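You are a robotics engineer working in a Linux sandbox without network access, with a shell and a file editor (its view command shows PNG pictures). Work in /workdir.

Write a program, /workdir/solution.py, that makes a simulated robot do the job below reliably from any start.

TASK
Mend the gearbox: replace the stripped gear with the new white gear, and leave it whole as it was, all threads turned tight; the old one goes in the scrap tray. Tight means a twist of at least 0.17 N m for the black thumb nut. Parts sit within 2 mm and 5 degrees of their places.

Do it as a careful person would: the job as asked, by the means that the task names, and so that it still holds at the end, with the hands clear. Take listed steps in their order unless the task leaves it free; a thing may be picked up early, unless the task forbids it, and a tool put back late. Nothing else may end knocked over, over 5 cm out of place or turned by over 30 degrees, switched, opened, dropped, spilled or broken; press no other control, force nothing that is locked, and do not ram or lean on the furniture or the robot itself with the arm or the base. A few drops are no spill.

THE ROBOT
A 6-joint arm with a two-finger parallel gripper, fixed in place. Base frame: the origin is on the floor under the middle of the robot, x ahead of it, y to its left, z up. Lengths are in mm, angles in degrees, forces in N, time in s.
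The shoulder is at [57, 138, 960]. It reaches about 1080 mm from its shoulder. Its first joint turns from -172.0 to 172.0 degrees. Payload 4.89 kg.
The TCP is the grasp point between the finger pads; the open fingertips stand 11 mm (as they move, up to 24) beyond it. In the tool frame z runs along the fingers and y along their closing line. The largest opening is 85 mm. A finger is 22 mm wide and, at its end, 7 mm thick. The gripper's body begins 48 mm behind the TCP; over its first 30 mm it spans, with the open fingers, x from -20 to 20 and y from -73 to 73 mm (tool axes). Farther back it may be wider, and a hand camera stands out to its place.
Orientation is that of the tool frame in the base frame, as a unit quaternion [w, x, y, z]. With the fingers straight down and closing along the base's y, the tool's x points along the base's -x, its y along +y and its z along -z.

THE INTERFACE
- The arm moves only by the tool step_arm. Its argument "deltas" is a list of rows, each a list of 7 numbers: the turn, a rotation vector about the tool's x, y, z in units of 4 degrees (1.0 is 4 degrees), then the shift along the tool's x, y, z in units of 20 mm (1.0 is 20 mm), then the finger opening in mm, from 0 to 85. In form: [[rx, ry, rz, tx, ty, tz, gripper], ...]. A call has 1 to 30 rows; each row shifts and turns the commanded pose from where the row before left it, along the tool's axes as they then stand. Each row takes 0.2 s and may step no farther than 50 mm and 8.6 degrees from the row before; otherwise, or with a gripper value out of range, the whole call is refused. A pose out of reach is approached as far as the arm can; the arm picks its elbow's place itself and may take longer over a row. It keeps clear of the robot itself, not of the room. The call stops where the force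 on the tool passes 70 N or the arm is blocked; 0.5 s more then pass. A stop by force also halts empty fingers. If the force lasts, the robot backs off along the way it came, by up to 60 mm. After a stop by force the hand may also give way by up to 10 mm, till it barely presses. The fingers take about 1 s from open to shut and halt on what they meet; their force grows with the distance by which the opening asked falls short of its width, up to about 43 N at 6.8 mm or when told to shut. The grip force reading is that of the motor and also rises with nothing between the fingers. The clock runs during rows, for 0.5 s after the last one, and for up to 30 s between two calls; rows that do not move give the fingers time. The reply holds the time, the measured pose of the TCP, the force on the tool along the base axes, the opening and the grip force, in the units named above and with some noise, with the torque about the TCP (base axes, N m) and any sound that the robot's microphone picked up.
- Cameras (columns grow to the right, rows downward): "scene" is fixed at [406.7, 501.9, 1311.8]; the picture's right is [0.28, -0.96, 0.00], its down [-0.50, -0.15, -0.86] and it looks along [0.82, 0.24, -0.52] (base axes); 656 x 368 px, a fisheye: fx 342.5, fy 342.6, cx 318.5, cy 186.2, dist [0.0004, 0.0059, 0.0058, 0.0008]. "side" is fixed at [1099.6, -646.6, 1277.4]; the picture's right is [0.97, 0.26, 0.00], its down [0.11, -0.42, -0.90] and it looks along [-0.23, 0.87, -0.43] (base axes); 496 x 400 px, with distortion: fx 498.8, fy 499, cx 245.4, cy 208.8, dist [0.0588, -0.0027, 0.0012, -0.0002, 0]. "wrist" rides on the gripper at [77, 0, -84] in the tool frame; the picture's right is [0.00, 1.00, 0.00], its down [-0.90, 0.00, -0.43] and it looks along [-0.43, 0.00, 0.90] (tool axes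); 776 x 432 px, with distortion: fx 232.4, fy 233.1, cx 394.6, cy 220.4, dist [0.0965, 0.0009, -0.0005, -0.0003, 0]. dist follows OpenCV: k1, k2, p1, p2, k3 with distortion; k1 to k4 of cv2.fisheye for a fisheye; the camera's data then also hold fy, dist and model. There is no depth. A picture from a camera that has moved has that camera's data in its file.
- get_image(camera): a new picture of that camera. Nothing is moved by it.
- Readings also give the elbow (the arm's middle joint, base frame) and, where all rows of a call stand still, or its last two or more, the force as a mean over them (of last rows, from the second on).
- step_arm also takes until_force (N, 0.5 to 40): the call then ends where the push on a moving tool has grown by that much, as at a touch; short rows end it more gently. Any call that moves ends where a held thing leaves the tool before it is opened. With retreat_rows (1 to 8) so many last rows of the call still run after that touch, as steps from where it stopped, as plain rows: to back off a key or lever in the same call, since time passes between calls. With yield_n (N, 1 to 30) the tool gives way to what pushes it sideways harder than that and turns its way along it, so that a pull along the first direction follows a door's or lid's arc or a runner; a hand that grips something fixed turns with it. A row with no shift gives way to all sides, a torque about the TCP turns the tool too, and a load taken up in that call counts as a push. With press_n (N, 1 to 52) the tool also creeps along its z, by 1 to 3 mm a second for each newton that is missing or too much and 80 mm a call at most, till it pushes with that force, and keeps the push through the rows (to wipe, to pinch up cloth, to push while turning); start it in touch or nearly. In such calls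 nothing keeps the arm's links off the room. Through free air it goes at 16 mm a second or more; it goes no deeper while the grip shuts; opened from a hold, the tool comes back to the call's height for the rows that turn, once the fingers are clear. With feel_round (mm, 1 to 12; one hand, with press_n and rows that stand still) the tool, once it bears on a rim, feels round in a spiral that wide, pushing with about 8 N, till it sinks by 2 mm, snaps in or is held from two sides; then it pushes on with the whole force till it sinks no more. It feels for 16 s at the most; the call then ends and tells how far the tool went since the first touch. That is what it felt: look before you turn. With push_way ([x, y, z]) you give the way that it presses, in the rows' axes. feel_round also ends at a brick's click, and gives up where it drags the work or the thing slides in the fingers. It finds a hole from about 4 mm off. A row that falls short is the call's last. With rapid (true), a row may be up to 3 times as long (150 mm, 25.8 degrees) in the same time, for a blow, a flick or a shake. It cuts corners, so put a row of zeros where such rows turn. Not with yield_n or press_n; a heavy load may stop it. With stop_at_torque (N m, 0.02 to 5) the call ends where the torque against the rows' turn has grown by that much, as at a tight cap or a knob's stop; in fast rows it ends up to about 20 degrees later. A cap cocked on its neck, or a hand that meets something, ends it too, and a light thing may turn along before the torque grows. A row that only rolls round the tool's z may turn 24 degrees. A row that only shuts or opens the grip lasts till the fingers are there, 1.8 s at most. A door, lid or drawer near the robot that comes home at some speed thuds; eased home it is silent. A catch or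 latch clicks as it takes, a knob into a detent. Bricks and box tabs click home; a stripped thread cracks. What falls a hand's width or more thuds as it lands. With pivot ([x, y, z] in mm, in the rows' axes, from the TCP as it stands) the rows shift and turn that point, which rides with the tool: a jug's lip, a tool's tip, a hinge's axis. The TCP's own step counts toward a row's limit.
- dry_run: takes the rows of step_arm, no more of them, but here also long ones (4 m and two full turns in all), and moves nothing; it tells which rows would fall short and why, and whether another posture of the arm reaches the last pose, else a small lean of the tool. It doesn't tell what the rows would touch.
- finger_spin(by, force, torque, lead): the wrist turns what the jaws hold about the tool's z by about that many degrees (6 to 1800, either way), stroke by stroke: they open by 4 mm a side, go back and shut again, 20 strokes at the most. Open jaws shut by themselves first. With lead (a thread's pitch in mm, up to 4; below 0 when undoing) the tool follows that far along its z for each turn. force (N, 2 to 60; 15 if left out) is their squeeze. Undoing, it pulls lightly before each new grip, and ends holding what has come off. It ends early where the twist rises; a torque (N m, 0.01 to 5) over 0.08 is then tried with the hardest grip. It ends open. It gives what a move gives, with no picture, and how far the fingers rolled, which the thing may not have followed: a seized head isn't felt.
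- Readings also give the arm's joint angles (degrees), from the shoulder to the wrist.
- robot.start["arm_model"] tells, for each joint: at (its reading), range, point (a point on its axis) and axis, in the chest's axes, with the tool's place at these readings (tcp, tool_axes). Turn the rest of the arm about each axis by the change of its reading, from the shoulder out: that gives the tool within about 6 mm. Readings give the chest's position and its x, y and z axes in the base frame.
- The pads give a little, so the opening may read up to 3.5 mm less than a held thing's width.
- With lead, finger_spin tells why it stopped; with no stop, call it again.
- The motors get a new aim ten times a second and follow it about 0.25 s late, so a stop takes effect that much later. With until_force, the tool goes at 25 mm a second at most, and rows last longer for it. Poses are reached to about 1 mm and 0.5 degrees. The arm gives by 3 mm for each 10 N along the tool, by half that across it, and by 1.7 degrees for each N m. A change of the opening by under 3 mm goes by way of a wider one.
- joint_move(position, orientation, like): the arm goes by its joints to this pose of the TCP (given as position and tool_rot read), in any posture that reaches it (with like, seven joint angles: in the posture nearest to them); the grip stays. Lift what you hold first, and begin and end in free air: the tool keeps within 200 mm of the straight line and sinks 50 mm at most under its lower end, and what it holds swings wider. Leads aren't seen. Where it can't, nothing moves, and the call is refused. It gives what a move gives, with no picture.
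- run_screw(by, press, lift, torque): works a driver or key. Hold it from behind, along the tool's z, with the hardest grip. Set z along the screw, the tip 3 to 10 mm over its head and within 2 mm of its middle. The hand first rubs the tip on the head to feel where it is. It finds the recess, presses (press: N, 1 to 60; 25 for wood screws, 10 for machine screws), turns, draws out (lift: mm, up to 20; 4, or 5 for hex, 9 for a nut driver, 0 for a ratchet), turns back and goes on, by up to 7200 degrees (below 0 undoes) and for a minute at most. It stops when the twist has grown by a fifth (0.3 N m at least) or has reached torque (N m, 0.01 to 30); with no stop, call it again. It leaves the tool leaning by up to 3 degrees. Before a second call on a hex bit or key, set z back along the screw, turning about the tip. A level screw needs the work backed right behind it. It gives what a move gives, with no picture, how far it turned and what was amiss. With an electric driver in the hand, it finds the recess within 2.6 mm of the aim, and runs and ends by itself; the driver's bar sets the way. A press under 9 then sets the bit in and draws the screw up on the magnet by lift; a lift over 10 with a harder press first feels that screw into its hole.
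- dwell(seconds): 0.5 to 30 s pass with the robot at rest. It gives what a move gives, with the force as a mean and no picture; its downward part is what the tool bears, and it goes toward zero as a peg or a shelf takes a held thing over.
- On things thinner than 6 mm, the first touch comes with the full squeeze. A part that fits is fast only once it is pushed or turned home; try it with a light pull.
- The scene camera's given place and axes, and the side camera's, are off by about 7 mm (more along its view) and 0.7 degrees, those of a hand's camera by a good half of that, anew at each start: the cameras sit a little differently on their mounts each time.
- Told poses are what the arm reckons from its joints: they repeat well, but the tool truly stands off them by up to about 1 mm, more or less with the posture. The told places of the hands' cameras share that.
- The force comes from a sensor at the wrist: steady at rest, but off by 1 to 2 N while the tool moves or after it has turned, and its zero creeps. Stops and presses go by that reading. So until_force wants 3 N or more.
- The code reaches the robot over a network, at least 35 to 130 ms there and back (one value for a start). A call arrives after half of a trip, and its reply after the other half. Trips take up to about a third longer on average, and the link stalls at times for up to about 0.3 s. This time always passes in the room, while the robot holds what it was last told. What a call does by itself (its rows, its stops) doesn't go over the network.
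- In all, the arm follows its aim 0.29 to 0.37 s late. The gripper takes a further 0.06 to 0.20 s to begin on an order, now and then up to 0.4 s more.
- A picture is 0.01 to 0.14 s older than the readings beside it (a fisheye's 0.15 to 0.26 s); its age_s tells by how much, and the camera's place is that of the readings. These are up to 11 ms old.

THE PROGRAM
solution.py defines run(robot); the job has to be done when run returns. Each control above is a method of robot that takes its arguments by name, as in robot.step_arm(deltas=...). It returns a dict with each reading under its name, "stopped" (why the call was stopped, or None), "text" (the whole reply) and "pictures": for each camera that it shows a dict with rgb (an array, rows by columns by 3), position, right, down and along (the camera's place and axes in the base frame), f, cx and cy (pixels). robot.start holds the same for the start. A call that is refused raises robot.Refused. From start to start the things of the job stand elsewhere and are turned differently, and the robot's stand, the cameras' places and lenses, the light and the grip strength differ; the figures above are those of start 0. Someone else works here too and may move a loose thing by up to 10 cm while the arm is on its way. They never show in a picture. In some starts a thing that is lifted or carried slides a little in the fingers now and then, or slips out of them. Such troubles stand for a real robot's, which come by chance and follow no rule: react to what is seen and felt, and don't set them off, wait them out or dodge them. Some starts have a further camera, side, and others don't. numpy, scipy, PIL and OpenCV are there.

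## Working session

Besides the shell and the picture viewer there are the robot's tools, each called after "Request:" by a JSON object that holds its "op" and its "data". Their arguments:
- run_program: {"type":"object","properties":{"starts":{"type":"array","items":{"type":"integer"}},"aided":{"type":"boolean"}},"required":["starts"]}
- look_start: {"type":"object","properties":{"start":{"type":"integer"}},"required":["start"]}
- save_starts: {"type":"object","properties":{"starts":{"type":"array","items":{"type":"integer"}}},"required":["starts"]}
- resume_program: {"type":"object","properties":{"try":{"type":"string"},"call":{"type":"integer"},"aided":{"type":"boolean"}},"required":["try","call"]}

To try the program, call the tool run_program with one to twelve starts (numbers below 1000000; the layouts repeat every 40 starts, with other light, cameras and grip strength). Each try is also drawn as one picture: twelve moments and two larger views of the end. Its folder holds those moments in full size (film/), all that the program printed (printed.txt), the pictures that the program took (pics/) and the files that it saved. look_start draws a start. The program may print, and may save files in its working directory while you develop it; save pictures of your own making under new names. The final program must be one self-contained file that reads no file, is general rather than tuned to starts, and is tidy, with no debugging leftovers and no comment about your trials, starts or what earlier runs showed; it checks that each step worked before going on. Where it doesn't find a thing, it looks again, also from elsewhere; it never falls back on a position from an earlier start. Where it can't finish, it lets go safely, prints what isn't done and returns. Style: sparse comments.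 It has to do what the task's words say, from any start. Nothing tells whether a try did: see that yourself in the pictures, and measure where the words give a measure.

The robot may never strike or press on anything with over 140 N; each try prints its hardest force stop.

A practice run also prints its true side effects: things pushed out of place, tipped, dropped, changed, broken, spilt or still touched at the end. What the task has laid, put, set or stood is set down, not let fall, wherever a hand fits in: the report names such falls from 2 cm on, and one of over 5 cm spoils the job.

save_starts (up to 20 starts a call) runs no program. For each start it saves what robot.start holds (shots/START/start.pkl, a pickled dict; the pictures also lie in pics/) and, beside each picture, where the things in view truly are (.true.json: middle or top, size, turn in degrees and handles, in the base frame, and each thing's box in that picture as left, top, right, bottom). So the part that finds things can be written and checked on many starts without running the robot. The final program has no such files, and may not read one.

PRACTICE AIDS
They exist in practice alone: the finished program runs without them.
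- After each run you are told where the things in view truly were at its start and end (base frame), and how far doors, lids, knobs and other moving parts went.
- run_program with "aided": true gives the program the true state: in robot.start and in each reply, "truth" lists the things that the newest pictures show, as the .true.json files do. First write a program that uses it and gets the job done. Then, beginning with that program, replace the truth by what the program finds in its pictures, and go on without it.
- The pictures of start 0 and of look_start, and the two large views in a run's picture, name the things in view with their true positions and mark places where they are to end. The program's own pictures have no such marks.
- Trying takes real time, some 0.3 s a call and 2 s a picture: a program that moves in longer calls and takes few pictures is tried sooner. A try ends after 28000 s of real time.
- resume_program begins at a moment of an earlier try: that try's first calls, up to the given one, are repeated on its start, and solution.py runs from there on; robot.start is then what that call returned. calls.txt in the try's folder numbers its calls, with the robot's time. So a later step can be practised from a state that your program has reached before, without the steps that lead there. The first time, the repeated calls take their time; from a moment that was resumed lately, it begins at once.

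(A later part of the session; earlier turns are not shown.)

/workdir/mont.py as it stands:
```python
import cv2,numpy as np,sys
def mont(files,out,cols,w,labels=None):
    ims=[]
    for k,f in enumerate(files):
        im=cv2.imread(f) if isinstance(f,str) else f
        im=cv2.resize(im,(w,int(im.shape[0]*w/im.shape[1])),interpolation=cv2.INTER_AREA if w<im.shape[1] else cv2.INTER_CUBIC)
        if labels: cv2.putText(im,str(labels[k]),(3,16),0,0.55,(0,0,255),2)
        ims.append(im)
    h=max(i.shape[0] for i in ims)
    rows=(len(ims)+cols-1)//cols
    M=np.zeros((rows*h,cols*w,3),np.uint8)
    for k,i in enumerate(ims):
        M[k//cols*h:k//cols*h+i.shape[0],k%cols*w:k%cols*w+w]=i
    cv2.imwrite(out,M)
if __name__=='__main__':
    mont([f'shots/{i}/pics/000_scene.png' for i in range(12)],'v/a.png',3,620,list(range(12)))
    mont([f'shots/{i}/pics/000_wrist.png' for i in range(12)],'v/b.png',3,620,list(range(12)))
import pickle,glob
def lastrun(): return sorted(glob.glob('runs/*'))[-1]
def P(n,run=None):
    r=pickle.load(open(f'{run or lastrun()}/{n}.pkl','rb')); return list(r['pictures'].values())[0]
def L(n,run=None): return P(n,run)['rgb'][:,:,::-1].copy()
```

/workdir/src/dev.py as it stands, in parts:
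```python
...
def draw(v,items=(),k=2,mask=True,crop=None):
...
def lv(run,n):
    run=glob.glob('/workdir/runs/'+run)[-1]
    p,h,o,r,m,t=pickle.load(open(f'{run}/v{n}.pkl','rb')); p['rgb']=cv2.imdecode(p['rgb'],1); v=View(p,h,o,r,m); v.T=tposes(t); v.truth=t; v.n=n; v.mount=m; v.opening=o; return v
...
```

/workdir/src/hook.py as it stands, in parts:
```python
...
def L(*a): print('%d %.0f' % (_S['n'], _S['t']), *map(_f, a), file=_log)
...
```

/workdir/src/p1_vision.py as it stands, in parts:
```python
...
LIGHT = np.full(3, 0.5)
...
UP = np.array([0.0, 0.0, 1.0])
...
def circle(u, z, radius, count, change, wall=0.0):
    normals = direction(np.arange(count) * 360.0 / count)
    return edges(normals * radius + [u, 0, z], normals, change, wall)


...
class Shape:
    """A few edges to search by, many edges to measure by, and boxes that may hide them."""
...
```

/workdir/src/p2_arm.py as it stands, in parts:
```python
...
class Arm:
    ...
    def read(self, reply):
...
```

Request:
{"op": "run_program", "data": {"starts": [16,18,26,28,29,30,31,32,33,34,35,36], "aided": true}}

```text
start 16: the program ran to its end; ended at 933 s after 495 calls; force stops 0; side effects: none; picture: runs/018_start16/film.png
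truly, at the start (base frame, mm): gearbox frame middle [703.0, 479.0, 788.0], turned -44.0 degrees; gearbox cover middle [703.0, 479.0, 824.0], turned -44.0 degrees; white gear middle [817.0, 575.0, 764.0], turned 141.0 degrees; blue gear middle [711.0, 471.0, 805.0], turned -44.0 degrees; green gear middle [736.0, 447.0, 809.0], turned -44.0 degrees; black thumb nut middle [641.0, 537.0, 826.0], turned -44.0 degrees; black thumb nut middle [764.0, 420.0, 826.0], turned -44.0 degrees; stripped gear middle [687.0, 496.0, 801.0], turned -44.0 degrees; tray scrap top [904.0, 363.0, 754.0], turned -42.0 degrees
truly, at the end (base frame, mm): gearbox frame middle [703.0, 480.0, 788.0], turned -44.0 degrees; gearbox cover middle [703.0, 480.0, 824.0], turned -44.0 degrees; white gear middle [686.0, 496.0, 801.0], turned -119.0 degrees; blue gear middle [711.0, 472.0, 805.0], turned 2.0 degrees; green gear middle [735.0, 448.0, 809.0], turned -123.0 degrees; black thumb nut middle [641.0, 538.0, 826.0], turned 103.0 degrees; black thumb nut middle [764.0, 421.0, 826.0], turned 119.0 degrees; stripped gear middle [886.0, 356.0, 768.0], turned 75.0 degrees; tray scrap top [904.0, 363.0, 754.0], turned -42.0 degrees; white knight middle [889.0, 661.0, 770.0], turned 59.0 degrees; white rook middle [878.0, 672.0, 770.0], turned -16.0 degrees; white bishop middle [900.0, 651.0, 771.0], turned -16.0 degrees; white queen middle [910.0, 640.0, 772.0], turned -33.0 degrees; white king middle [921.0, 628.0, 773.0], turned -45.0 degrees; white bishop middle [933.0, 617.0, 771.0], turned -19.0 degrees; scrap tray middle [904.0, 363.0, 760.0], turned -42.0 degrees
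truly, parts that move: carton lid turns from 0 (shut) to 150 (open) degrees: -0 at the start, -0 to -0 on the way, -0 at the end; clock lever turns from -4 (shut) to 4 (open) degrees: 3.5 at the start, 3.5 to 3.5 on the way, 3.5 at the end
221 Askew @pick_up:1058 (white gear)
269 Askew @bring_over:1122 (blue gear)
end 495 933.2

start 18: the program ran to its end; ended at 956 s after 528 calls; force stops 0; side effects: none; picture: runs/018_start18/film.png
truly, at the start (base frame, mm): gearbox frame middle [717.0, 443.0, 788.0], turned -36.0 degrees; gearbox cover middle [717.0, 443.0, 824.0], turned -36.0 degrees; white gear middle [838.0, 498.0, 764.0], turned -119.0 degrees; blue gear middle [726.0, 436.0, 805.0], turned -36.0 degrees; green gear middle [754.0, 416.0, 809.0], turned -36.0 degrees; black thumb nut middle [648.0, 492.0, 826.0], turned -36.0 degrees; black thumb nut middle [786.0, 393.0, 826.0], turned -36.0 degrees; stripped gear middle [699.0, 458.0, 801.0], turned -36.0 degrees; tray scrap top [876.0, 320.0, 754.0], turned -58.0 degrees
truly, at the end (base frame, mm): gearbox frame middle [717.0, 442.0, 788.0], turned -36.0 degrees; gearbox cover middle [717.0, 442.0, 824.0], turned -36.0 degrees; white gear middle [698.0, 456.0, 801.0], turned -7.0 degrees; blue gear middle [725.0, 436.0, 805.0], turned -34.0 degrees; green gear middle [753.0, 416.0, 809.0], turned -37.0 degrees; black thumb nut middle [648.0, 492.0, 826.0], turned -155.0 degrees; black thumb nut middle [785.0, 393.0, 826.0], turned -60.0 degrees; stripped gear middle [875.0, 321.0, 768.0], turned 90.0 degrees; tray scrap top [876.0, 320.0, 754.0], turned -58.0 degrees; scrap tray middle [876.0, 320.0, 760.0], turned -58.0 degrees; spares tray middle [588.0, 626.0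, 754.0], turned -35.0 degrees; white queen middle [910.0, 640.0, 772.0], turned -33.0 degrees; white king middle [921.0, 628.0, 773.0], turned -45.0 degrees; white knight middle [889.0, 661.0, 770.0], turned 59.0 degrees; white bishop middle [900.0, 651.0, 771.0], turned -16.0 degrees; white rook middle [878.0, 672.0, 770.0], turned -16.0 degrees
truly, parts that move: carton lid turns from 0 (shut) to 150 (open) degrees: -0 at the start, -0 to -0 on the way, -0 at the end; clock lever turns from -4 (shut) to 4 (open) degrees: 3.5 at the start, 3.5 to 3.5 on the way, 3.5 at the end
221 Askew @pick_up:1058 (white gear)
438 Lost @close_on:963 (left thumb nut)
end 528 955.7

start 26: the program ran to its end; ended at 857 s after 480 calls; force stops 0; side effects: none; picture: runs/018_start26/film.png
truly, at the start (base frame, mm): gearbox frame middle [666.0, 491.0, 788.0], turned -43.0 degrees; gearbox cover middle [666.0, 491.0, 824.0], turned -43.0 degrees; white gear middle [722.0, 599.0, 764.0], turned -133.0 degrees; blue gear middle [674.0, 483.0, 805.0], turned -43.0 degrees; green gear middle [699.0, 460.0, 809.0], turned -43.0 degrees; black thumb nut middle [604.0, 549.0, 826.0], turned -43.0 degrees; black thumb nut middle [728.0, 433.0, 826.0], turned -43.0 degrees; stripped gear middle [650.0, 508.0, 801.0], turned -43.0 degrees; tray scrap top [799.0, 278.0, 754.0], turned -55.0 degrees
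truly, at the end (base frame, mm): gearbox frame middle [666.0, 491.0, 788.0], turned -43.0 degrees; gearbox cover middle [666.0, 491.0, 824.0], turned -43.0 degrees; white gear middle [649.0, 507.0, 801.0], turned -73.0 degrees; blue gear middle [674.0, 483.0, 805.0], turned 134.0 degrees; green gear middle [699.0, 460.0, 809.0], turned -58.0 degrees; black thumb nut middle [604.0, 549.0, 826.0], turned 114.0 degrees; black thumb nut middle [728.0, 433.0, 826.0], turned -29.0 degrees; stripped gear middle [796.0, 280.0, 768.0], turned 105.0 degrees; tray scrap top [799.0, 278.0, 754.0], turned -55.0 degrees; white knight middle [818.0, 660.0, 770.0], turned 59.0 degrees; white queen middle [840.0, 639.0, 772.0], turned -33.0 degrees; white rook middle [808.0, 671.0, 770.0], turned -16.0 degrees; white bishop middle [829.0, 650.0, 771.0], turned -16.0 degrees; white king middle [851.0, 628.0, 773.0], turned -45.0 degrees; white bishop middle [862.0, 617.0, 771.0], turned -19.0 degrees; white knight middle [873.0, 606.0, 770.0], turned 49.0 degrees
truly, parts that move: carton lid turns from 0 (shut) to 150 (open) degrees: -0 at the start, -0 to -0 on the way, -0 at the end; clock start and pause key slides from 0 (shut) to 2 (open) mm: -0 at the start, -0 to -0 on the way, -0 at the end; clock lever turns from -4 (shut) to 4 (open) degrees: 3.5 at the start, 3.5 to 3.5 on the way, 3.5 at the end; far chessboard half turns from 180 (shut) to 0 (open) degrees: -0 at the start, -0 to -0 on the way, -0 at the end
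end 480 856.9

start 28: the program ran to its end; ended at 846 s after 475 calls; force stops 0; side effects: none; picture: runs/018_start28/film.png
truly, at the start (base frame, mm): gearbox frame middle [600.0, 428.0, 788.0], turned -48.0 degrees; gearbox cover middle [600.0, 428.0, 824.0], turned -48.0 degrees; white gear middle [513.0, 696.0, 768.0], turned 178.0 degrees; blue gear middle [607.0, 420.0, 805.0], turned -48.0 degrees; green gear middle [630.0, 394.0, 809.0], turned -48.0 degrees; black thumb nut middle [544.0, 492.0, 826.0], turned -48.0 degrees; black thumb nut middle [656.0, 364.0, 826.0], turned -48.0 degrees; stripped gear middle [586.0, 447.0, 801.0], turned -48.0 degrees; tray scrap top [751.0, 300.0, 754.0], turned -44.0 degrees; scrap tray middle [751.0, 300.0, 760.0], turned -44.0 degrees
truly, at the end (base frame, mm): gearbox frame middle [600.0, 427.0, 788.0], turned -48.0 degrees; gearbox cover middle [600.0, 427.0, 824.0], turned -48.0 degrees; white gear middle [585.0, 445.0, 801.0], turned 87.0 degrees; blue gear middle [608.0, 419.0, 805.0], turned -44.0 degrees; green gear middle [630.0, 393.0, 809.0], turned -50.0 degrees; black thumb nut middle [544.0, 491.0, 826.0], turned 127.0 degrees; black thumb nut middle [657.0, 364.0, 826.0], turned 142.0 degrees; stripped gear middle [751.0, 298.0, 768.0], turned 135.0 degrees; tray scrap top [751.0, 300.0, 754.0], turned -44.0 degrees; scrap tray middle [751.0, 300.0, 760.0], turned -44.0 degrees; white knight middle [783.0, 625.0, 770.0], turned 59.0 degrees; white queen middle [804.0, 604.0, 772.0], turned -33.0 degrees; white bishop middle [794.0, 615.0, 771.0], turned -16.0 degrees; white rook middle [772.0, 636.0, 770.0], turned -16.0 degrees; white king middle [816.0, 593.0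, 773.0], turned -45.0 degrees; white bishop middle [827.0, 582.0, 771.0], turned -19.0 degrees
truly, parts that move: carton lid turns from 0 (shut) to 150 (open) degrees: -0 at the start, -0 to -0 on the way, -0 at the end; clock start and pause key slides from 0 (shut) to 2 (open) mm: -0 at the start, -0 to -0 on the way, -0 at the end; clock lever turns from -4 (shut) to 4 (open) degrees: 3.5 at the start, 3.5 to 3.5 on the way, 3.5 at the end; clock plus one minute key slides from 0 (shut) to 2 (open) mm: -0 at the start, -0 to -0 on the way, -0 at the end
316 Askew @bring_over:1122 (right thumb nut)
end 475 845.8

start 29: the program ran to its end; ended at 851 s after 486 calls; force stops 0; side effects: none; picture: runs/018_start29/film.png
truly, at the start (base frame, mm): gearbox frame middle [787.0, 497.0, 788.0], turned -47.0 degrees; gearbox cover middle [787.0, 497.0, 824.0], turned -47.0 degrees; white gear middle [633.0, 392.0, 764.0], turned -87.0 degrees; blue gear middle [794.0, 489.0, 805.0], turned -47.0 degrees; green gear middle [818.0, 464.0, 809.0], turned -47.0 degrees; black thumb nut middle [729.0, 560.0, 826.0], turned -47.0 degrees; black thumb nut middle [844.0, 435.0, 826.0], turned -47.0 degrees; stripped gear middle [772.0, 516.0, 801.0], turned -47.0 degrees; tray scrap top [786.0, 233.0, 754.0], turned -27.0 degrees; scrap tray middle [786.0, 233.0, 760.0], turned -27.0 degrees
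truly, at the end (base frame, mm): gearbox frame middle [788.0, 496.0, 788.0], turned -47.0 degrees; gearbox cover middle [788.0, 496.0, 824.0], turned -47.0 degrees; white gear middle [772.0, 513.0, 801.0], turned -46.0 degrees; blue gear middle [795.0, 488.0, 805.0], turned 131.0 degrees; green gear middle [819.0, 463.0, 809.0], turned -92.0 degrees; black thumb nut middle [730.0, 559.0, 826.0], turned 126.0 degrees; black thumb nut middle [846.0, 434.0, 826.0], turned 57.0 degrees; stripped gear middle [785.0, 232.0, 768.0], turned 120.0 degrees; tray scrap top [786.0, 233.0, 754.0], turned -27.0 degrees; white rook middle [843.0, 565.0, 770.0], turned -16.0 degrees; white knight middle [853.0, 554.0, 770.0], turned 59.0 degrees; white bishop middle [865.0, 544.0, 771.0], turned -16.0 degrees; white queen middle [875.0, 533.0, 772.0], turned -33.0 degrees; white king middle [886.0, 522.0, 773.0], turned -45.0 degrees; white pawn middle [853.0, 577.0, 768.0], turned -52.0 degrees; white pawn middle [865.0, 566.0, 768.0], turned -46.0 degrees
truly, parts that move: carton lid turns from 0 (shut) to 150 (open) degrees: -0 at the start, -0 to -0 on the way, -0 at the end
end 486 850.8

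start 30: the program ran to its end; ended at 877 s after 481 calls; force stops 0; side effects: none; picture: runs/018_start30/film.png
truly, at the start (base frame, mm): gearbox frame middle [680.0, 388.0, 788.0], turned -70.0 degrees; gearbox cover middle [680.0, 388.0, 824.0], turned -70.0 degrees; white gear middle [518.0, 597.0, 768.0], turned -177.0 degrees; blue gear middle [684.0, 378.0, 805.0], turned -70.0 degrees; green gear middle [696.0, 345.0, 809.0], turned -70.0 degrees; black thumb nut middle [650.0, 468.0, 826.0], turned -70.0 degrees; black thumb nut middle [709.0, 308.0, 826.0], turned -70.0 degrees; stripped gear middle [674.0, 411.0, 801.0], turned -70.0 degrees; tray scrap top [868.0, 233.0, 754.0], turned -12.0 degrees
truly, at the end (base frame, mm): gearbox frame middle [679.0, 388.0, 788.0], turned -70.0 degrees; gearbox cover middle [679.0, 388.0, 824.0], turned -70.0 degrees; white gear middle [671.0, 409.0, 801.0], turned 110.0 degrees; blue gear middle [683.0, 377.0, 805.0], turned -69.0 degrees; green gear middle [695.0, 345.0, 809.0], turned 65.0 degrees; black thumb nut middle [650.0, 467.0, 826.0], turned 108.0 degrees; black thumb nut middle [709.0, 308.0, 826.0], turned -165.0 degrees; stripped gear middle [865.0, 232.0, 768.0], turned 69.0 degrees; tray scrap top [868.0, 234.0, 754.0], turned -12.0 degrees; white knight middle [853.0, 554.0, 770.0], turned 59.0 degrees; white queen middle [875.0, 533.0, 772.0], turned -33.0 degrees; white rook middle [843.0, 565.0, 770.0], turned -16.0 degrees; white bishop middle [865.0, 544.0, 771.0], turned -16.0 degrees; white king middle [886.0, 522.0, 773.0], turned -45.0 degrees; white bishop middle [897.0, 511.0, 771.0], turned -19.0 degrees; white knight middle [908.0, 500.0, 770.0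], turned 49.0 degrees
truly, parts that move: carton lid turns from 0 (shut) to 150 (open) degrees: -0 at the start, -0 to -0 on the way, -0 at the end; clock lever turns from -4 (shut) to 4 (open) degrees: 3.5 at the start, 3.5 to 3.5 on the way, 3.5 at the end
end 481 877.1

start 31: the program ran to its end; ended at 749 s after 415 calls; force stops 0; side effects: none; picture: runs/018_start31/film.png
truly, at the start (base frame, mm): gearbox frame middle [571.0, 486.0, 788.0], turned -48.0 degrees; gearbox cover middle [571.0, 486.0, 824.0], turned -48.0 degrees; white gear middle [410.0, 655.0, 768.0], turned -167.0 degrees; blue gear middle [579.0, 478.0, 805.0], turned -48.0 degrees; green gear middle [602.0, 452.0, 809.0], turned -48.0 degrees; black thumb nut middle [514.0, 549.0, 826.0], turned -48.0 degrees; black thumb nut middle [628.0, 423.0, 826.0], turned -48.0 degrees; stripped gear middle [557.0, 504.0, 801.0], turned -48.0 degrees; tray scrap top [727.0, 331.0, 754.0], turned -33.0 degrees; scrap tray middle [727.0, 331.0, 760.0], turned -33.0 degrees
truly, at the end (base frame, mm): gearbox frame middle [572.0, 486.0, 788.0], turned -48.0 degrees; gearbox cover middle [609.0, 625.0, 757.0], turned -32.0 degrees; white gear middle [556.0, 503.0, 801.0], turned -153.0 degrees; blue gear middle [423.0, 568.0, 760.0], turned -63.0 degrees; green gear middle [747.0, 464.0, 756.0], turned -18.0 degrees; black thumb nut middle [498.0, 615.0, 756.0], turned -112.0 degrees; black thumb nut middle [695.0, 513.0, 756.0], turned -142.0 degrees; stripped gear middle [728.0, 332.0, 768.0], turned 0.0 degrees; tray scrap top [727.0, 331.0, 754.0], turned -33.0 degrees; spares tray middle [419.0, 709.0, 754.0], turned -26.0 degrees; white rook middle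 [737.0, 671.0, 770.0], turned -16.0 degrees; white knight middle [747.0, 660.0, 770.0], turned 59.0 degrees; white pawn middle [747.0, 683.0, 768.0], turned -52.0 degrees; white bishop middle [759.0, 650.0, 771.0], turned -16.0 degrees; white pawn middle [759.0, 672.0, 768.0], turned -46.0 degrees; white queen middle [769.0, 639.0, 772.0], turned -33.0 degrees
truly, parts that move: carton lid turns from 0 (shut) to 150 (open) degrees: -0 at the start, -0 to -0 on the way, -0 at the end; clock start and pause key slides from 0 (shut) to 2 (open) mm: -0 at the start, -0 to -0 on the way, -0 at the end; clock lever turns from -4 (shut) to 4 (open) degrees: 3.5 at the start, 3.5 to 3.5 on the way, 3.5 at the end
259 Askew @bring_over:1122 (blue gear)
278 Askew @bring_over:1122 (blue gear)
296 Askew @bring_over:1122 (blue gear)
317 Askew @bring_over:1122 (blue gear)
341 Askew @bring_over:1122 (blue gear)
365 Askew @bring_over:1122 (blue gear)
387 Askew @bring_over:1122 (blue gear)
409 Askew @bring_over:1122 (blue gear)
414 Stuck the blue gear keeps going astray@transfer:1228 (blue gear)
Stopped: the blue gear keeps going astray. Not done: fit the blue gear; fit the green gear; fit the cover; fit the right thumb nut; fit the left thumb nut; check the finished work
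end 415 749.2

start 32: the program ran to its end; ended at 835 s after 466 calls; force stops 0; side effects: none; picture: runs/018_start32/film.png
truly, at the start (base frame, mm): gearbox frame middle [713.0, 436.0, 788.0], turned 0.0 degrees; gearbox cover middle [713.0, 436.0, 824.0], turned 0.0 degrees; white gear middle [480.0, 555.0, 768.0], turned 17.0 degrees; blue gear middle [724.0, 436.0, 805.0], turned 0.0 degrees; green gear middle [758.0, 436.0, 809.0], turned 0.0 degrees; black thumb nut middle [628.0, 436.0, 826.0], turned 0.0 degrees; black thumb nut middle [798.0, 436.0, 826.0], turned 0.0 degrees; stripped gear middle [690.0, 438.0, 801.0], turned 0.0 degrees; tray scrap top [824.0, 290.0, 754.0], turned -43.0 degrees; scrap tray middle [824.0, 290.0, 760.0], turned -43.0 degrees
truly, at the end (base frame, mm): gearbox frame middle [712.0, 436.0, 788.0], turned 0.0 degrees; gearbox cover middle [712.0, 435.0, 824.0], turned 0.0 degrees; white gear middle [689.0, 436.0, 801.0], turned 74.0 degrees; blue gear middle [723.0, 436.0, 805.0], turned -1.0 degrees; green gear middle [757.0, 436.0, 809.0], turned 30.0 degrees; black thumb nut middle [627.0, 436.0, 826.0], turned 153.0 degrees; black thumb nut middle [797.0, 436.0, 826.0], turned 36.0 degrees; stripped gear middle [823.0, 288.0, 768.0], turned 120.0 degrees; tray scrap top [824.0, 290.0, 754.0], turned -43.0 degrees; white rook middle [843.0, 565.0, 770.0], turned -16.0 degrees; white knight middle [853.0, 554.0, 770.0], turned 59.0 degrees; white bishop middle [865.0, 544.0, 771.0], turned -16.0 degrees; white queen middle [875.0, 533.0, 772.0], turned -33.0 degrees; white pawn middle [853.0, 577.0, 768.0], turned -52.0 degrees; white pawn middle [865.0, 566.0, 768.0], turned -46.0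 degrees; white king middle [886.0, 522.0, 773.0], turned -45.0 degrees
truly, parts that move: carton lid turns from 0 (shut) to 150 (open) degrees: -0 at the start, -0 to -0 on the way, -0 at the end; clock lever turns from -4 (shut) to 4 (open) degrees: 3.5 at the start, 3.5 to 3.5 on the way, 3.5 at the end; clock start and pause key slides from 0 (shut) to 2 (open) mm: -0 at the start, -0 to -0 on the way, -0 at the end; clock plus one minute key slides from 0 (shut) to 2 (open) mm: -0 at the start, -0 to -0 on the way, -0 at the end
end 466 834.8

start 33: the program ran to its end; ended at 895 s after 492 calls; force stops 0; side effects: none; picture: runs/018_start33/film.png
truly, at the start (base frame, mm): gearbox frame middle [701.0, 379.0, 788.0], turned -30.0 degrees; gearbox cover middle [701.0, 379.0, 824.0], turned -30.0 degrees; white gear middle [494.0, 571.0, 768.0], turned -11.0 degrees; blue gear middle [711.0, 374.0, 805.0], turned -30.0 degrees; green gear middle [740.0, 356.0, 809.0], turned -30.0 degrees; black thumb nut middle [627.0, 422.0, 826.0], turned -30.0 degrees; black thumb nut middle [775.0, 337.0, 826.0], turned -30.0 degrees; stripped gear middle [682.0, 393.0, 801.0], turned -30.0 degrees; tray scrap top [824.0, 220.0, 754.0], turned -48.0 degrees; scrap tray middle [824.0, 220.0, 760.0], turned -48.0 degrees
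truly, at the end (base frame, mm): gearbox frame middle [701.0, 380.0, 788.0], turned -30.0 degrees; gearbox cover middle [701.0, 379.0, 824.0], turned -30.0 degrees; white gear middle [681.0, 391.0, 801.0], turned -30.0 degrees; blue gear middle [711.0, 374.0, 805.0], turned -30.0 degrees; green gear middle [740.0, 356.0, 809.0], turned -30.0 degrees; black thumb nut middle [627.0, 422.0, 826.0], turned 134.0 degrees; black thumb nut middle [774.0, 337.0, 826.0], turned 128.0 degrees; stripped gear middle [822.0, 220.0, 768.0], turned 90.0 degrees; tray scrap top [824.0, 220.0, 754.0], turned -48.0 degrees; white knight middle [853.0, 554.0, 770.0], turned 59.0 degrees; white rook middle [843.0, 565.0, 770.0], turned -16.0 degrees; white queen middle [875.0, 533.0, 772.0], turned -33.0 degrees; white bishop middle [865.0, 544.0, 771.0], turned -16.0 degrees; white king middle [886.0, 522.0, 773.0], turned -45.0 degrees; white bishop middle [897.0, 511.0, 771.0], turned -19.0 degrees; white knight middle [908.0, 500.0, 770.0], turned 49.0 degrees
truly, parts that move: carton lid turns from 0 (shut) to 150 (open) degrees: -0 at the start, -0 to -0 on the way, -0 at the end
305 Askew @bring_over:1122 (cover)
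end 492 894.6

start 34: the program ran to its end; ended at 853 s after 483 calls; force stops 0; side effects: none; picture: runs/018_start34/film.png
truly, at the start (base frame, mm): gearbox frame middle [774.0, 459.0, 788.0], turned -19.0 degrees; gearbox cover middle [774.0, 459.0, 824.0], turned -19.0 degrees; white gear middle [691.0, 321.0, 764.0], turned -39.0 degrees; blue gear middle [785.0, 455.0, 805.0], turned -19.0 degrees; green gear middle [817.0, 444.0, 809.0], turned -19.0 degrees; black thumb nut middle [694.0, 486.0, 826.0], turned -19.0 degrees; black thumb nut middle [855.0, 432.0, 826.0], turned -19.0 degrees; stripped gear middle [753.0, 468.0, 801.0], turned -19.0 degrees; tray scrap top [854.0, 213.0, 754.0], turned -56.0 degrees; spares tray middle [521.0, 563.0, 754.0], turned -60.0 degrees
truly, at the end (base frame, mm): gearbox frame middle [773.0, 459.0, 788.0], turned -19.0 degrees; gearbox cover middle [773.0, 459.0, 824.0], turned -19.0 degrees; white gear middle [751.0, 467.0, 801.0], turned 160.0 degrees; blue gear middle [784.0, 455.0, 805.0], turned -18.0 degrees; green gear middle [816.0, 444.0, 809.0], turned -35.0 degrees; black thumb nut middle [693.0, 487.0, 826.0], turned 117.0 degrees; black thumb nut middle [854.0, 431.0, 826.0], turned 114.0 degrees; stripped gear middle [854.0, 213.0, 768.0], turned 76.0 degrees; tray scrap top [854.0, 213.0, 754.0], turned -56.0 degrees; white rook middle [843.0, 566.0, 770.0], turned -16.0 degrees; white knight middle [853.0, 554.0, 770.0], turned 59.0 degrees; white bishop middle [864.0, 544.0, 771.0], turned -16.0 degrees; white queen middle [875.0, 534.0, 772.0], turned -33.0 degrees; white king middle [886.0, 522.0, 773.0], turned -45.0 degrees; white pawn middle [853.0, 578.0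, 768.0], turned -52.0 degrees; white pawn middle [865.0, 566.0, 768.0], turned -46.0 degrees
truly, parts that move: carton lid turns from 0 (shut) to 150 (open) degrees: -0 at the start, -0 to -0 on the way, -0 at the end; clock lever turns from -4 (shut) to 4 (open) degrees: 3.5 at the start, 3.5 to 3.5 on the way, 3.5 at the end
end 483 852.6

start 35: the program ran to its end; ended at 1034 s after 592 calls; force stops 0; side effects: none; picture: runs/018_start35/film.png
truly, at the start (base frame, mm): gearbox frame middle [737.0, 570.0, 788.0], turned -45.0 degrees; gearbox cover middle [737.0, 570.0, 824.0], turned -45.0 degrees; white gear middle [593.0, 537.0, 764.0], turned -17.0 degrees; blue gear middle [745.0, 562.0, 805.0], turned -45.0 degrees; green gear middle [769.0, 538.0, 809.0], turned -45.0 degrees; black thumb nut middle [676.0, 630.0, 826.0], turned -45.0 degrees; black thumb nut middle [797.0, 511.0, 826.0], turned -45.0 degrees; stripped gear middle [722.0, 588.0, 801.0], turned -45.0 degrees; tray scrap top [855.0, 363.0, 754.0], turned -50.0 degrees
truly, at the end (base frame, mm): gearbox frame middle [737.0, 570.0, 788.0], turned -45.0 degrees; gearbox cover middle [738.0, 569.0, 824.0], turned -45.0 degrees; white gear middle [721.0, 586.0, 801.0], turned -45.0 degrees; blue gear middle [745.0, 562.0, 805.0], turned 106.0 degrees; green gear middle [770.0, 537.0, 809.0], turned -18.0 degrees; black thumb nut middle [677.0, 629.0, 826.0], turned 110.0 degrees; black thumb nut middle [798.0, 510.0, 826.0], turned 52.0 degrees; stripped gear middle [851.0, 362.0, 768.0], turned 75.0 degrees; tray scrap top [855.0, 363.0, 754.0], turned -50.0 degrees; white knight middle [818.0, 660.0, 770.0], turned 59.0 degrees; white rook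 middle [808.0, 671.0, 770.0], turned -16.0 degrees; white queen middle [840.0, 639.0, 772.0], turned -33.0 degrees; white bishop middle [829.0, 650.0, 771.0], turned -16.0 degrees; white king middle [851.0, 628.0, 773.0], turned -45.0 degrees; white bishop middle [862.0, 617.0, 771.0], turned -19.0 degrees; white pawn middle [830.0, 672.0, 768.0], turned -46.0 degrees
truly, parts that move: carton lid turns from 0 (shut) to 150 (open) degrees: -0 at the start, -0 to -0 on the way, -0 at the end; clock start and pause key slides from 0 (shut) to 2 (open) mm: -0 at the start, -0 to -0 on the way, -0 at the end; clock lever turns from -4 (shut) to 4 (open) degrees: 3.5 at the start, 3.5 to 3.5 on the way, 3.5 at the end
255 Askew @bring_over:1122 (blue gear)
301 Askew @bring_over:1122 (green gear)
321 Askew @bring_over:1122 (green gear)
339 Askew @bring_over:1122 (green gear)
357 Askew @bring_over:1122 (green gear)
370 Lost @pick_up:1052 (green gear)
end 592 1033.6

start 36: the program ran to its end; ended at 871 s after 468 calls; force stops 0; side effects: none; picture: runs/018_start36/film.png
truly, at the start (base frame, mm): gearbox frame middle [715.0, 317.0, 788.0], turned -59.0 degrees; gearbox cover middle [715.0, 317.0, 824.0], turned -59.0 degrees; white gear middle [552.0, 460.0, 768.0], turned 90.0 degrees; blue gear middle [720.0, 307.0, 805.0], turned -59.0 degrees; green gear middle [738.0, 277.0, 809.0], turned -59.0 degrees; black thumb nut middle [672.0, 390.0, 826.0], turned -59.0 degrees; black thumb nut middle [758.0, 243.0, 826.0], turned -59.0 degrees; stripped gear middle [705.0, 338.0, 801.0], turned -59.0 degrees; tray scrap top [893.0, 194.0, 754.0], turned -64.0 degrees
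truly, at the end (base frame, mm): gearbox frame middle [715.0, 317.0, 788.0], turned -59.0 degrees; gearbox cover middle [715.0, 316.0, 824.0], turned -59.0 degrees; white gear middle [703.0, 337.0, 801.0], turned 121.0 degrees; blue gear middle [721.0, 307.0, 805.0], turned -60.0 degrees; green gear middle [739.0, 277.0, 809.0], turned 60.0 degrees; black thumb nut middle [672.0, 389.0, 826.0], turned 108.0 degrees; black thumb nut middle [759.0, 244.0, 826.0], turned 109.0 degrees; stripped gear middle [890.0, 196.0, 768.0], turned 61.0 degrees; tray scrap top [893.0, 194.0, 754.0], turned -64.0 degrees; scrap tray middle [893.0, 194.0, 760.0], turned -64.0 degrees; white queen middle [911.0, 498.0, 772.0], turned -33.0 degrees; white king middle [922.0, 486.0, 773.0], turned -45.0 degrees; white bishop middle [900.0, 509.0, 771.0], turned -16.0 degrees; white knight middle [889.0, 519.0, 770.0], turned 59.0 degrees; white bishop middle [933.0, 476.0, 771.0], turned -19.0 degrees; white rook middle [878.0, 530.0, 770.0], turned -16.0 degrees
truly, parts that move: carton lid turns from 0 (shut) to 150 (open) degrees: -0 at the start, -0 to -0 on the way, -0 at the end; far chessboard half turns from 180 (shut) to 0 (open) degrees: -0 at the start, -0 to -0 on the way, -0 at the end
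end 468 870.5
```

```bash
cd /workdir; for s in 31 35 16 33 28 18; do echo == $s; grep -E "Askew|measure_held|Lost" runs/018_start$s/log.txt | grep -B2 -E "!!" | cut -c1-150 | grep -v '!! Askew' | head -12; done; cat > /tmp/t.py <<'E'
exec(open('/workdir/src/dev.py').read())
import re
ims=[];labs=[]
for s,ns in ((31,(259,278)),(35,(255,301,321)),(16,(269,))):
    run=f'018_start{s}'; L=re.findall(r'= measure_held (.*?) v(\d+) \[(.*?)\] -> \(\[(.*?)\] ([\d.]+)',open(f'runs/{run}/log.txt').read())
    for i,l in enumerate(L):
        if int(l[1]) in ns:
            for nm,n,e,p,sc in L[i-1:i+1]:
                v=lv(run,int(n)); e=np.array(e.split(),float); p=np.array(p.split(),float); h=21 if 'blue' in nm else 13
                b=[circle(0,h,2.65,24,2*LIGHT)]
                ims.append(draw(v,[(Shape(b,b),p)],k=5,mask=False,crop=(e[:3]+h*UP,70))); labs.append(f'{s} v{n} {sc} z{v.T[nm][2]-e[2]:.1f}' if nm in v.T else n)
mont(ims,'v/a.png',4,350,labs)
E
python /tmp/t.py
```

```text
== 31
254 488   = measure_held blue gear v254 [417.66 573.66 749.77 102.73] -> ([419.91 570.19 749.77 102.73] 0.54)
259 495   = measure_held blue gear v259 [581.26 472.16 845.48  84.02] -> ([581.75 472.23 845.48  84.02] 0.33)
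273 520   = measure_held blue gear v273 [424.98 567.02 749.9  102.71] -> ([426.98 563.13 749.9  102.71] 0.46)
278 527   = measure_held blue gear v278 [580.53 472.72 846.11  83.85] -> ([580.85 472.92 846.11  83.85] 0.38)
291 550   = measure_held blue gear v291 [423.7  568.06 750.16 108.66] -> ([423.7  567.55 750.16 108.66] 1.00)
296 557   = measure_held blue gear v296 [579.9  476.41 845.66  99.06] -> ([583.45 474.06 845.66  99.06] 0.50)
312 584   = measure_held blue gear v312 [423.93 567.22 749.79 122.2 ] -> ([423.77 563.57 749.79 122.2 ] 0.59)
317 592   = measure_held blue gear v317 [577.28 473.88 846.96  98.77] -> ([575.83 471.36 846.96  98.77] 0.08)
336 622   = measure_held blue gear v336 [423.43 567.81 750.29 118.09] -> ([423.4  563.58 750.29 118.09] 0.53)
341 629   = measure_held blue gear v341 [579.63 472.78 846.11  98.91] -> ([581.66 472.6  846.11  98.91] 0.29)
360 659   = measure_held blue gear v360 [425.16 566.92 750.21 117.72] -> ([428.75 564.25 750.21 117.72] 0.54)
365 666   = measure_held blue gear v365 [582.15 475.27 846.48  99.06] -> ([578.86 475.16 846.48  99.06] 0.47)
== 35
250 466   = measure_held blue gear v250 [374.3  736.91 750.31 135.42] -> ([377.73 733.53 750.31 135.42] 0.29)
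255 474   = measure_held blue gear v255 [749.17 558.28 844.99 135.63] -> ([745.95 561.05 844.99 135.63] 1.00)
--
296 539   = measure_held green gear v296 [613.87 454.15 750.03   0.27] -> ([616.34 449.67 750.03   0.27] 0.73)
301 547   = measure_held green gear v301 [775.94 539.63 855.26  73.5 ] -> ([775.01 543.89 855.26  73.5 ] 0.33)
316 574   = measure_held green gear v316 [609.82 460.94 749.73  -0.2 ] -> ([605.95 463.13 749.73  -0.2 ] 0.33)
321 581   = measure_held green gear v321 [ 773.93  535.39  854.19 -167.23] -> ([ 769.83  536.81  854.19 -167.23] 1.00)
334 607   = measure_held green gear v334 [612.77 454.13 750.33  -0.03] -> ([616.73 451.76 750.33  -0.03] 0.93)
339 614   = measure_held green gear v339 [772.99 539.84 854.3   72.94] -> ([769.85 536.59 854.3   72.94] 1.00)
352 640   = measure_held green gear v352 [614.21 453.02 749.98   0.06] -> ([617.6  448.06 749.98   0.06] 0.50)
357 648   = measure_held green gear v357 [775.21 539.06 854.08  73.19] -> ([777.   538.65 854.08  73.19] 0.50)
370 673 !! Lost @pick_up:1052 (green gear)
== 16
220 445   = measure_held white gear v220 [817.22 576.07 749.85 141.2 ] -> ([816.77 576.44 749.85 141.2 ] 1.00)
--
264 521   = measure_held blue gear v264 [597.53 665.62 754.16 136.43] -> ([597.79 665.55 754.16 136.43] 1.00)
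269 528   = measure_held blue gear v269 [711.12 470.44 845.66 138.03] -> ([713.39 466.63 845.66 138.03] 0.50)
== 33
300 557   = measure_held cover v300 [670.55 529.89 749.74  14.98] -> ([670.79 529.94 749.74  14.89] 1.00)
305 564   = measure_held cover v305 [701.53 379.64 859.64 -30.08] -> ([701.19 379.58 859.64 -30.54] 0.59)
== 28
311 559   = measure_held right thumb nut v311 [729.01 436.49 750.29   1.84] -> ([728.84 436.19 750.29   1.84] 0.96)
316 566   = measure_held right thumb nut v316 [657.83 363.92 859.4   71.99] -> ([659.42 362.66 859.4   71.99] 1.00)
== 18
220 438   = measure_held white gear v220 [837.73 498.3  749.9   60.85] -> ([837.32 499.29 749.9   60.85] 1.00)
--
363 661   = measure_held right thumb nut v363 [791.29 284.55 749.74  -7.13] -> ([790.88 284.52 749.74  -7.13] 1.00)
368 669   = measure_held right thumb nut v368 [784.31 391.44 859.04  96.88] -> ([784.42 391.69 859.04  96.88] 1.00)
438 799 !! Lost @close_on:963 (left thumb nut)
```

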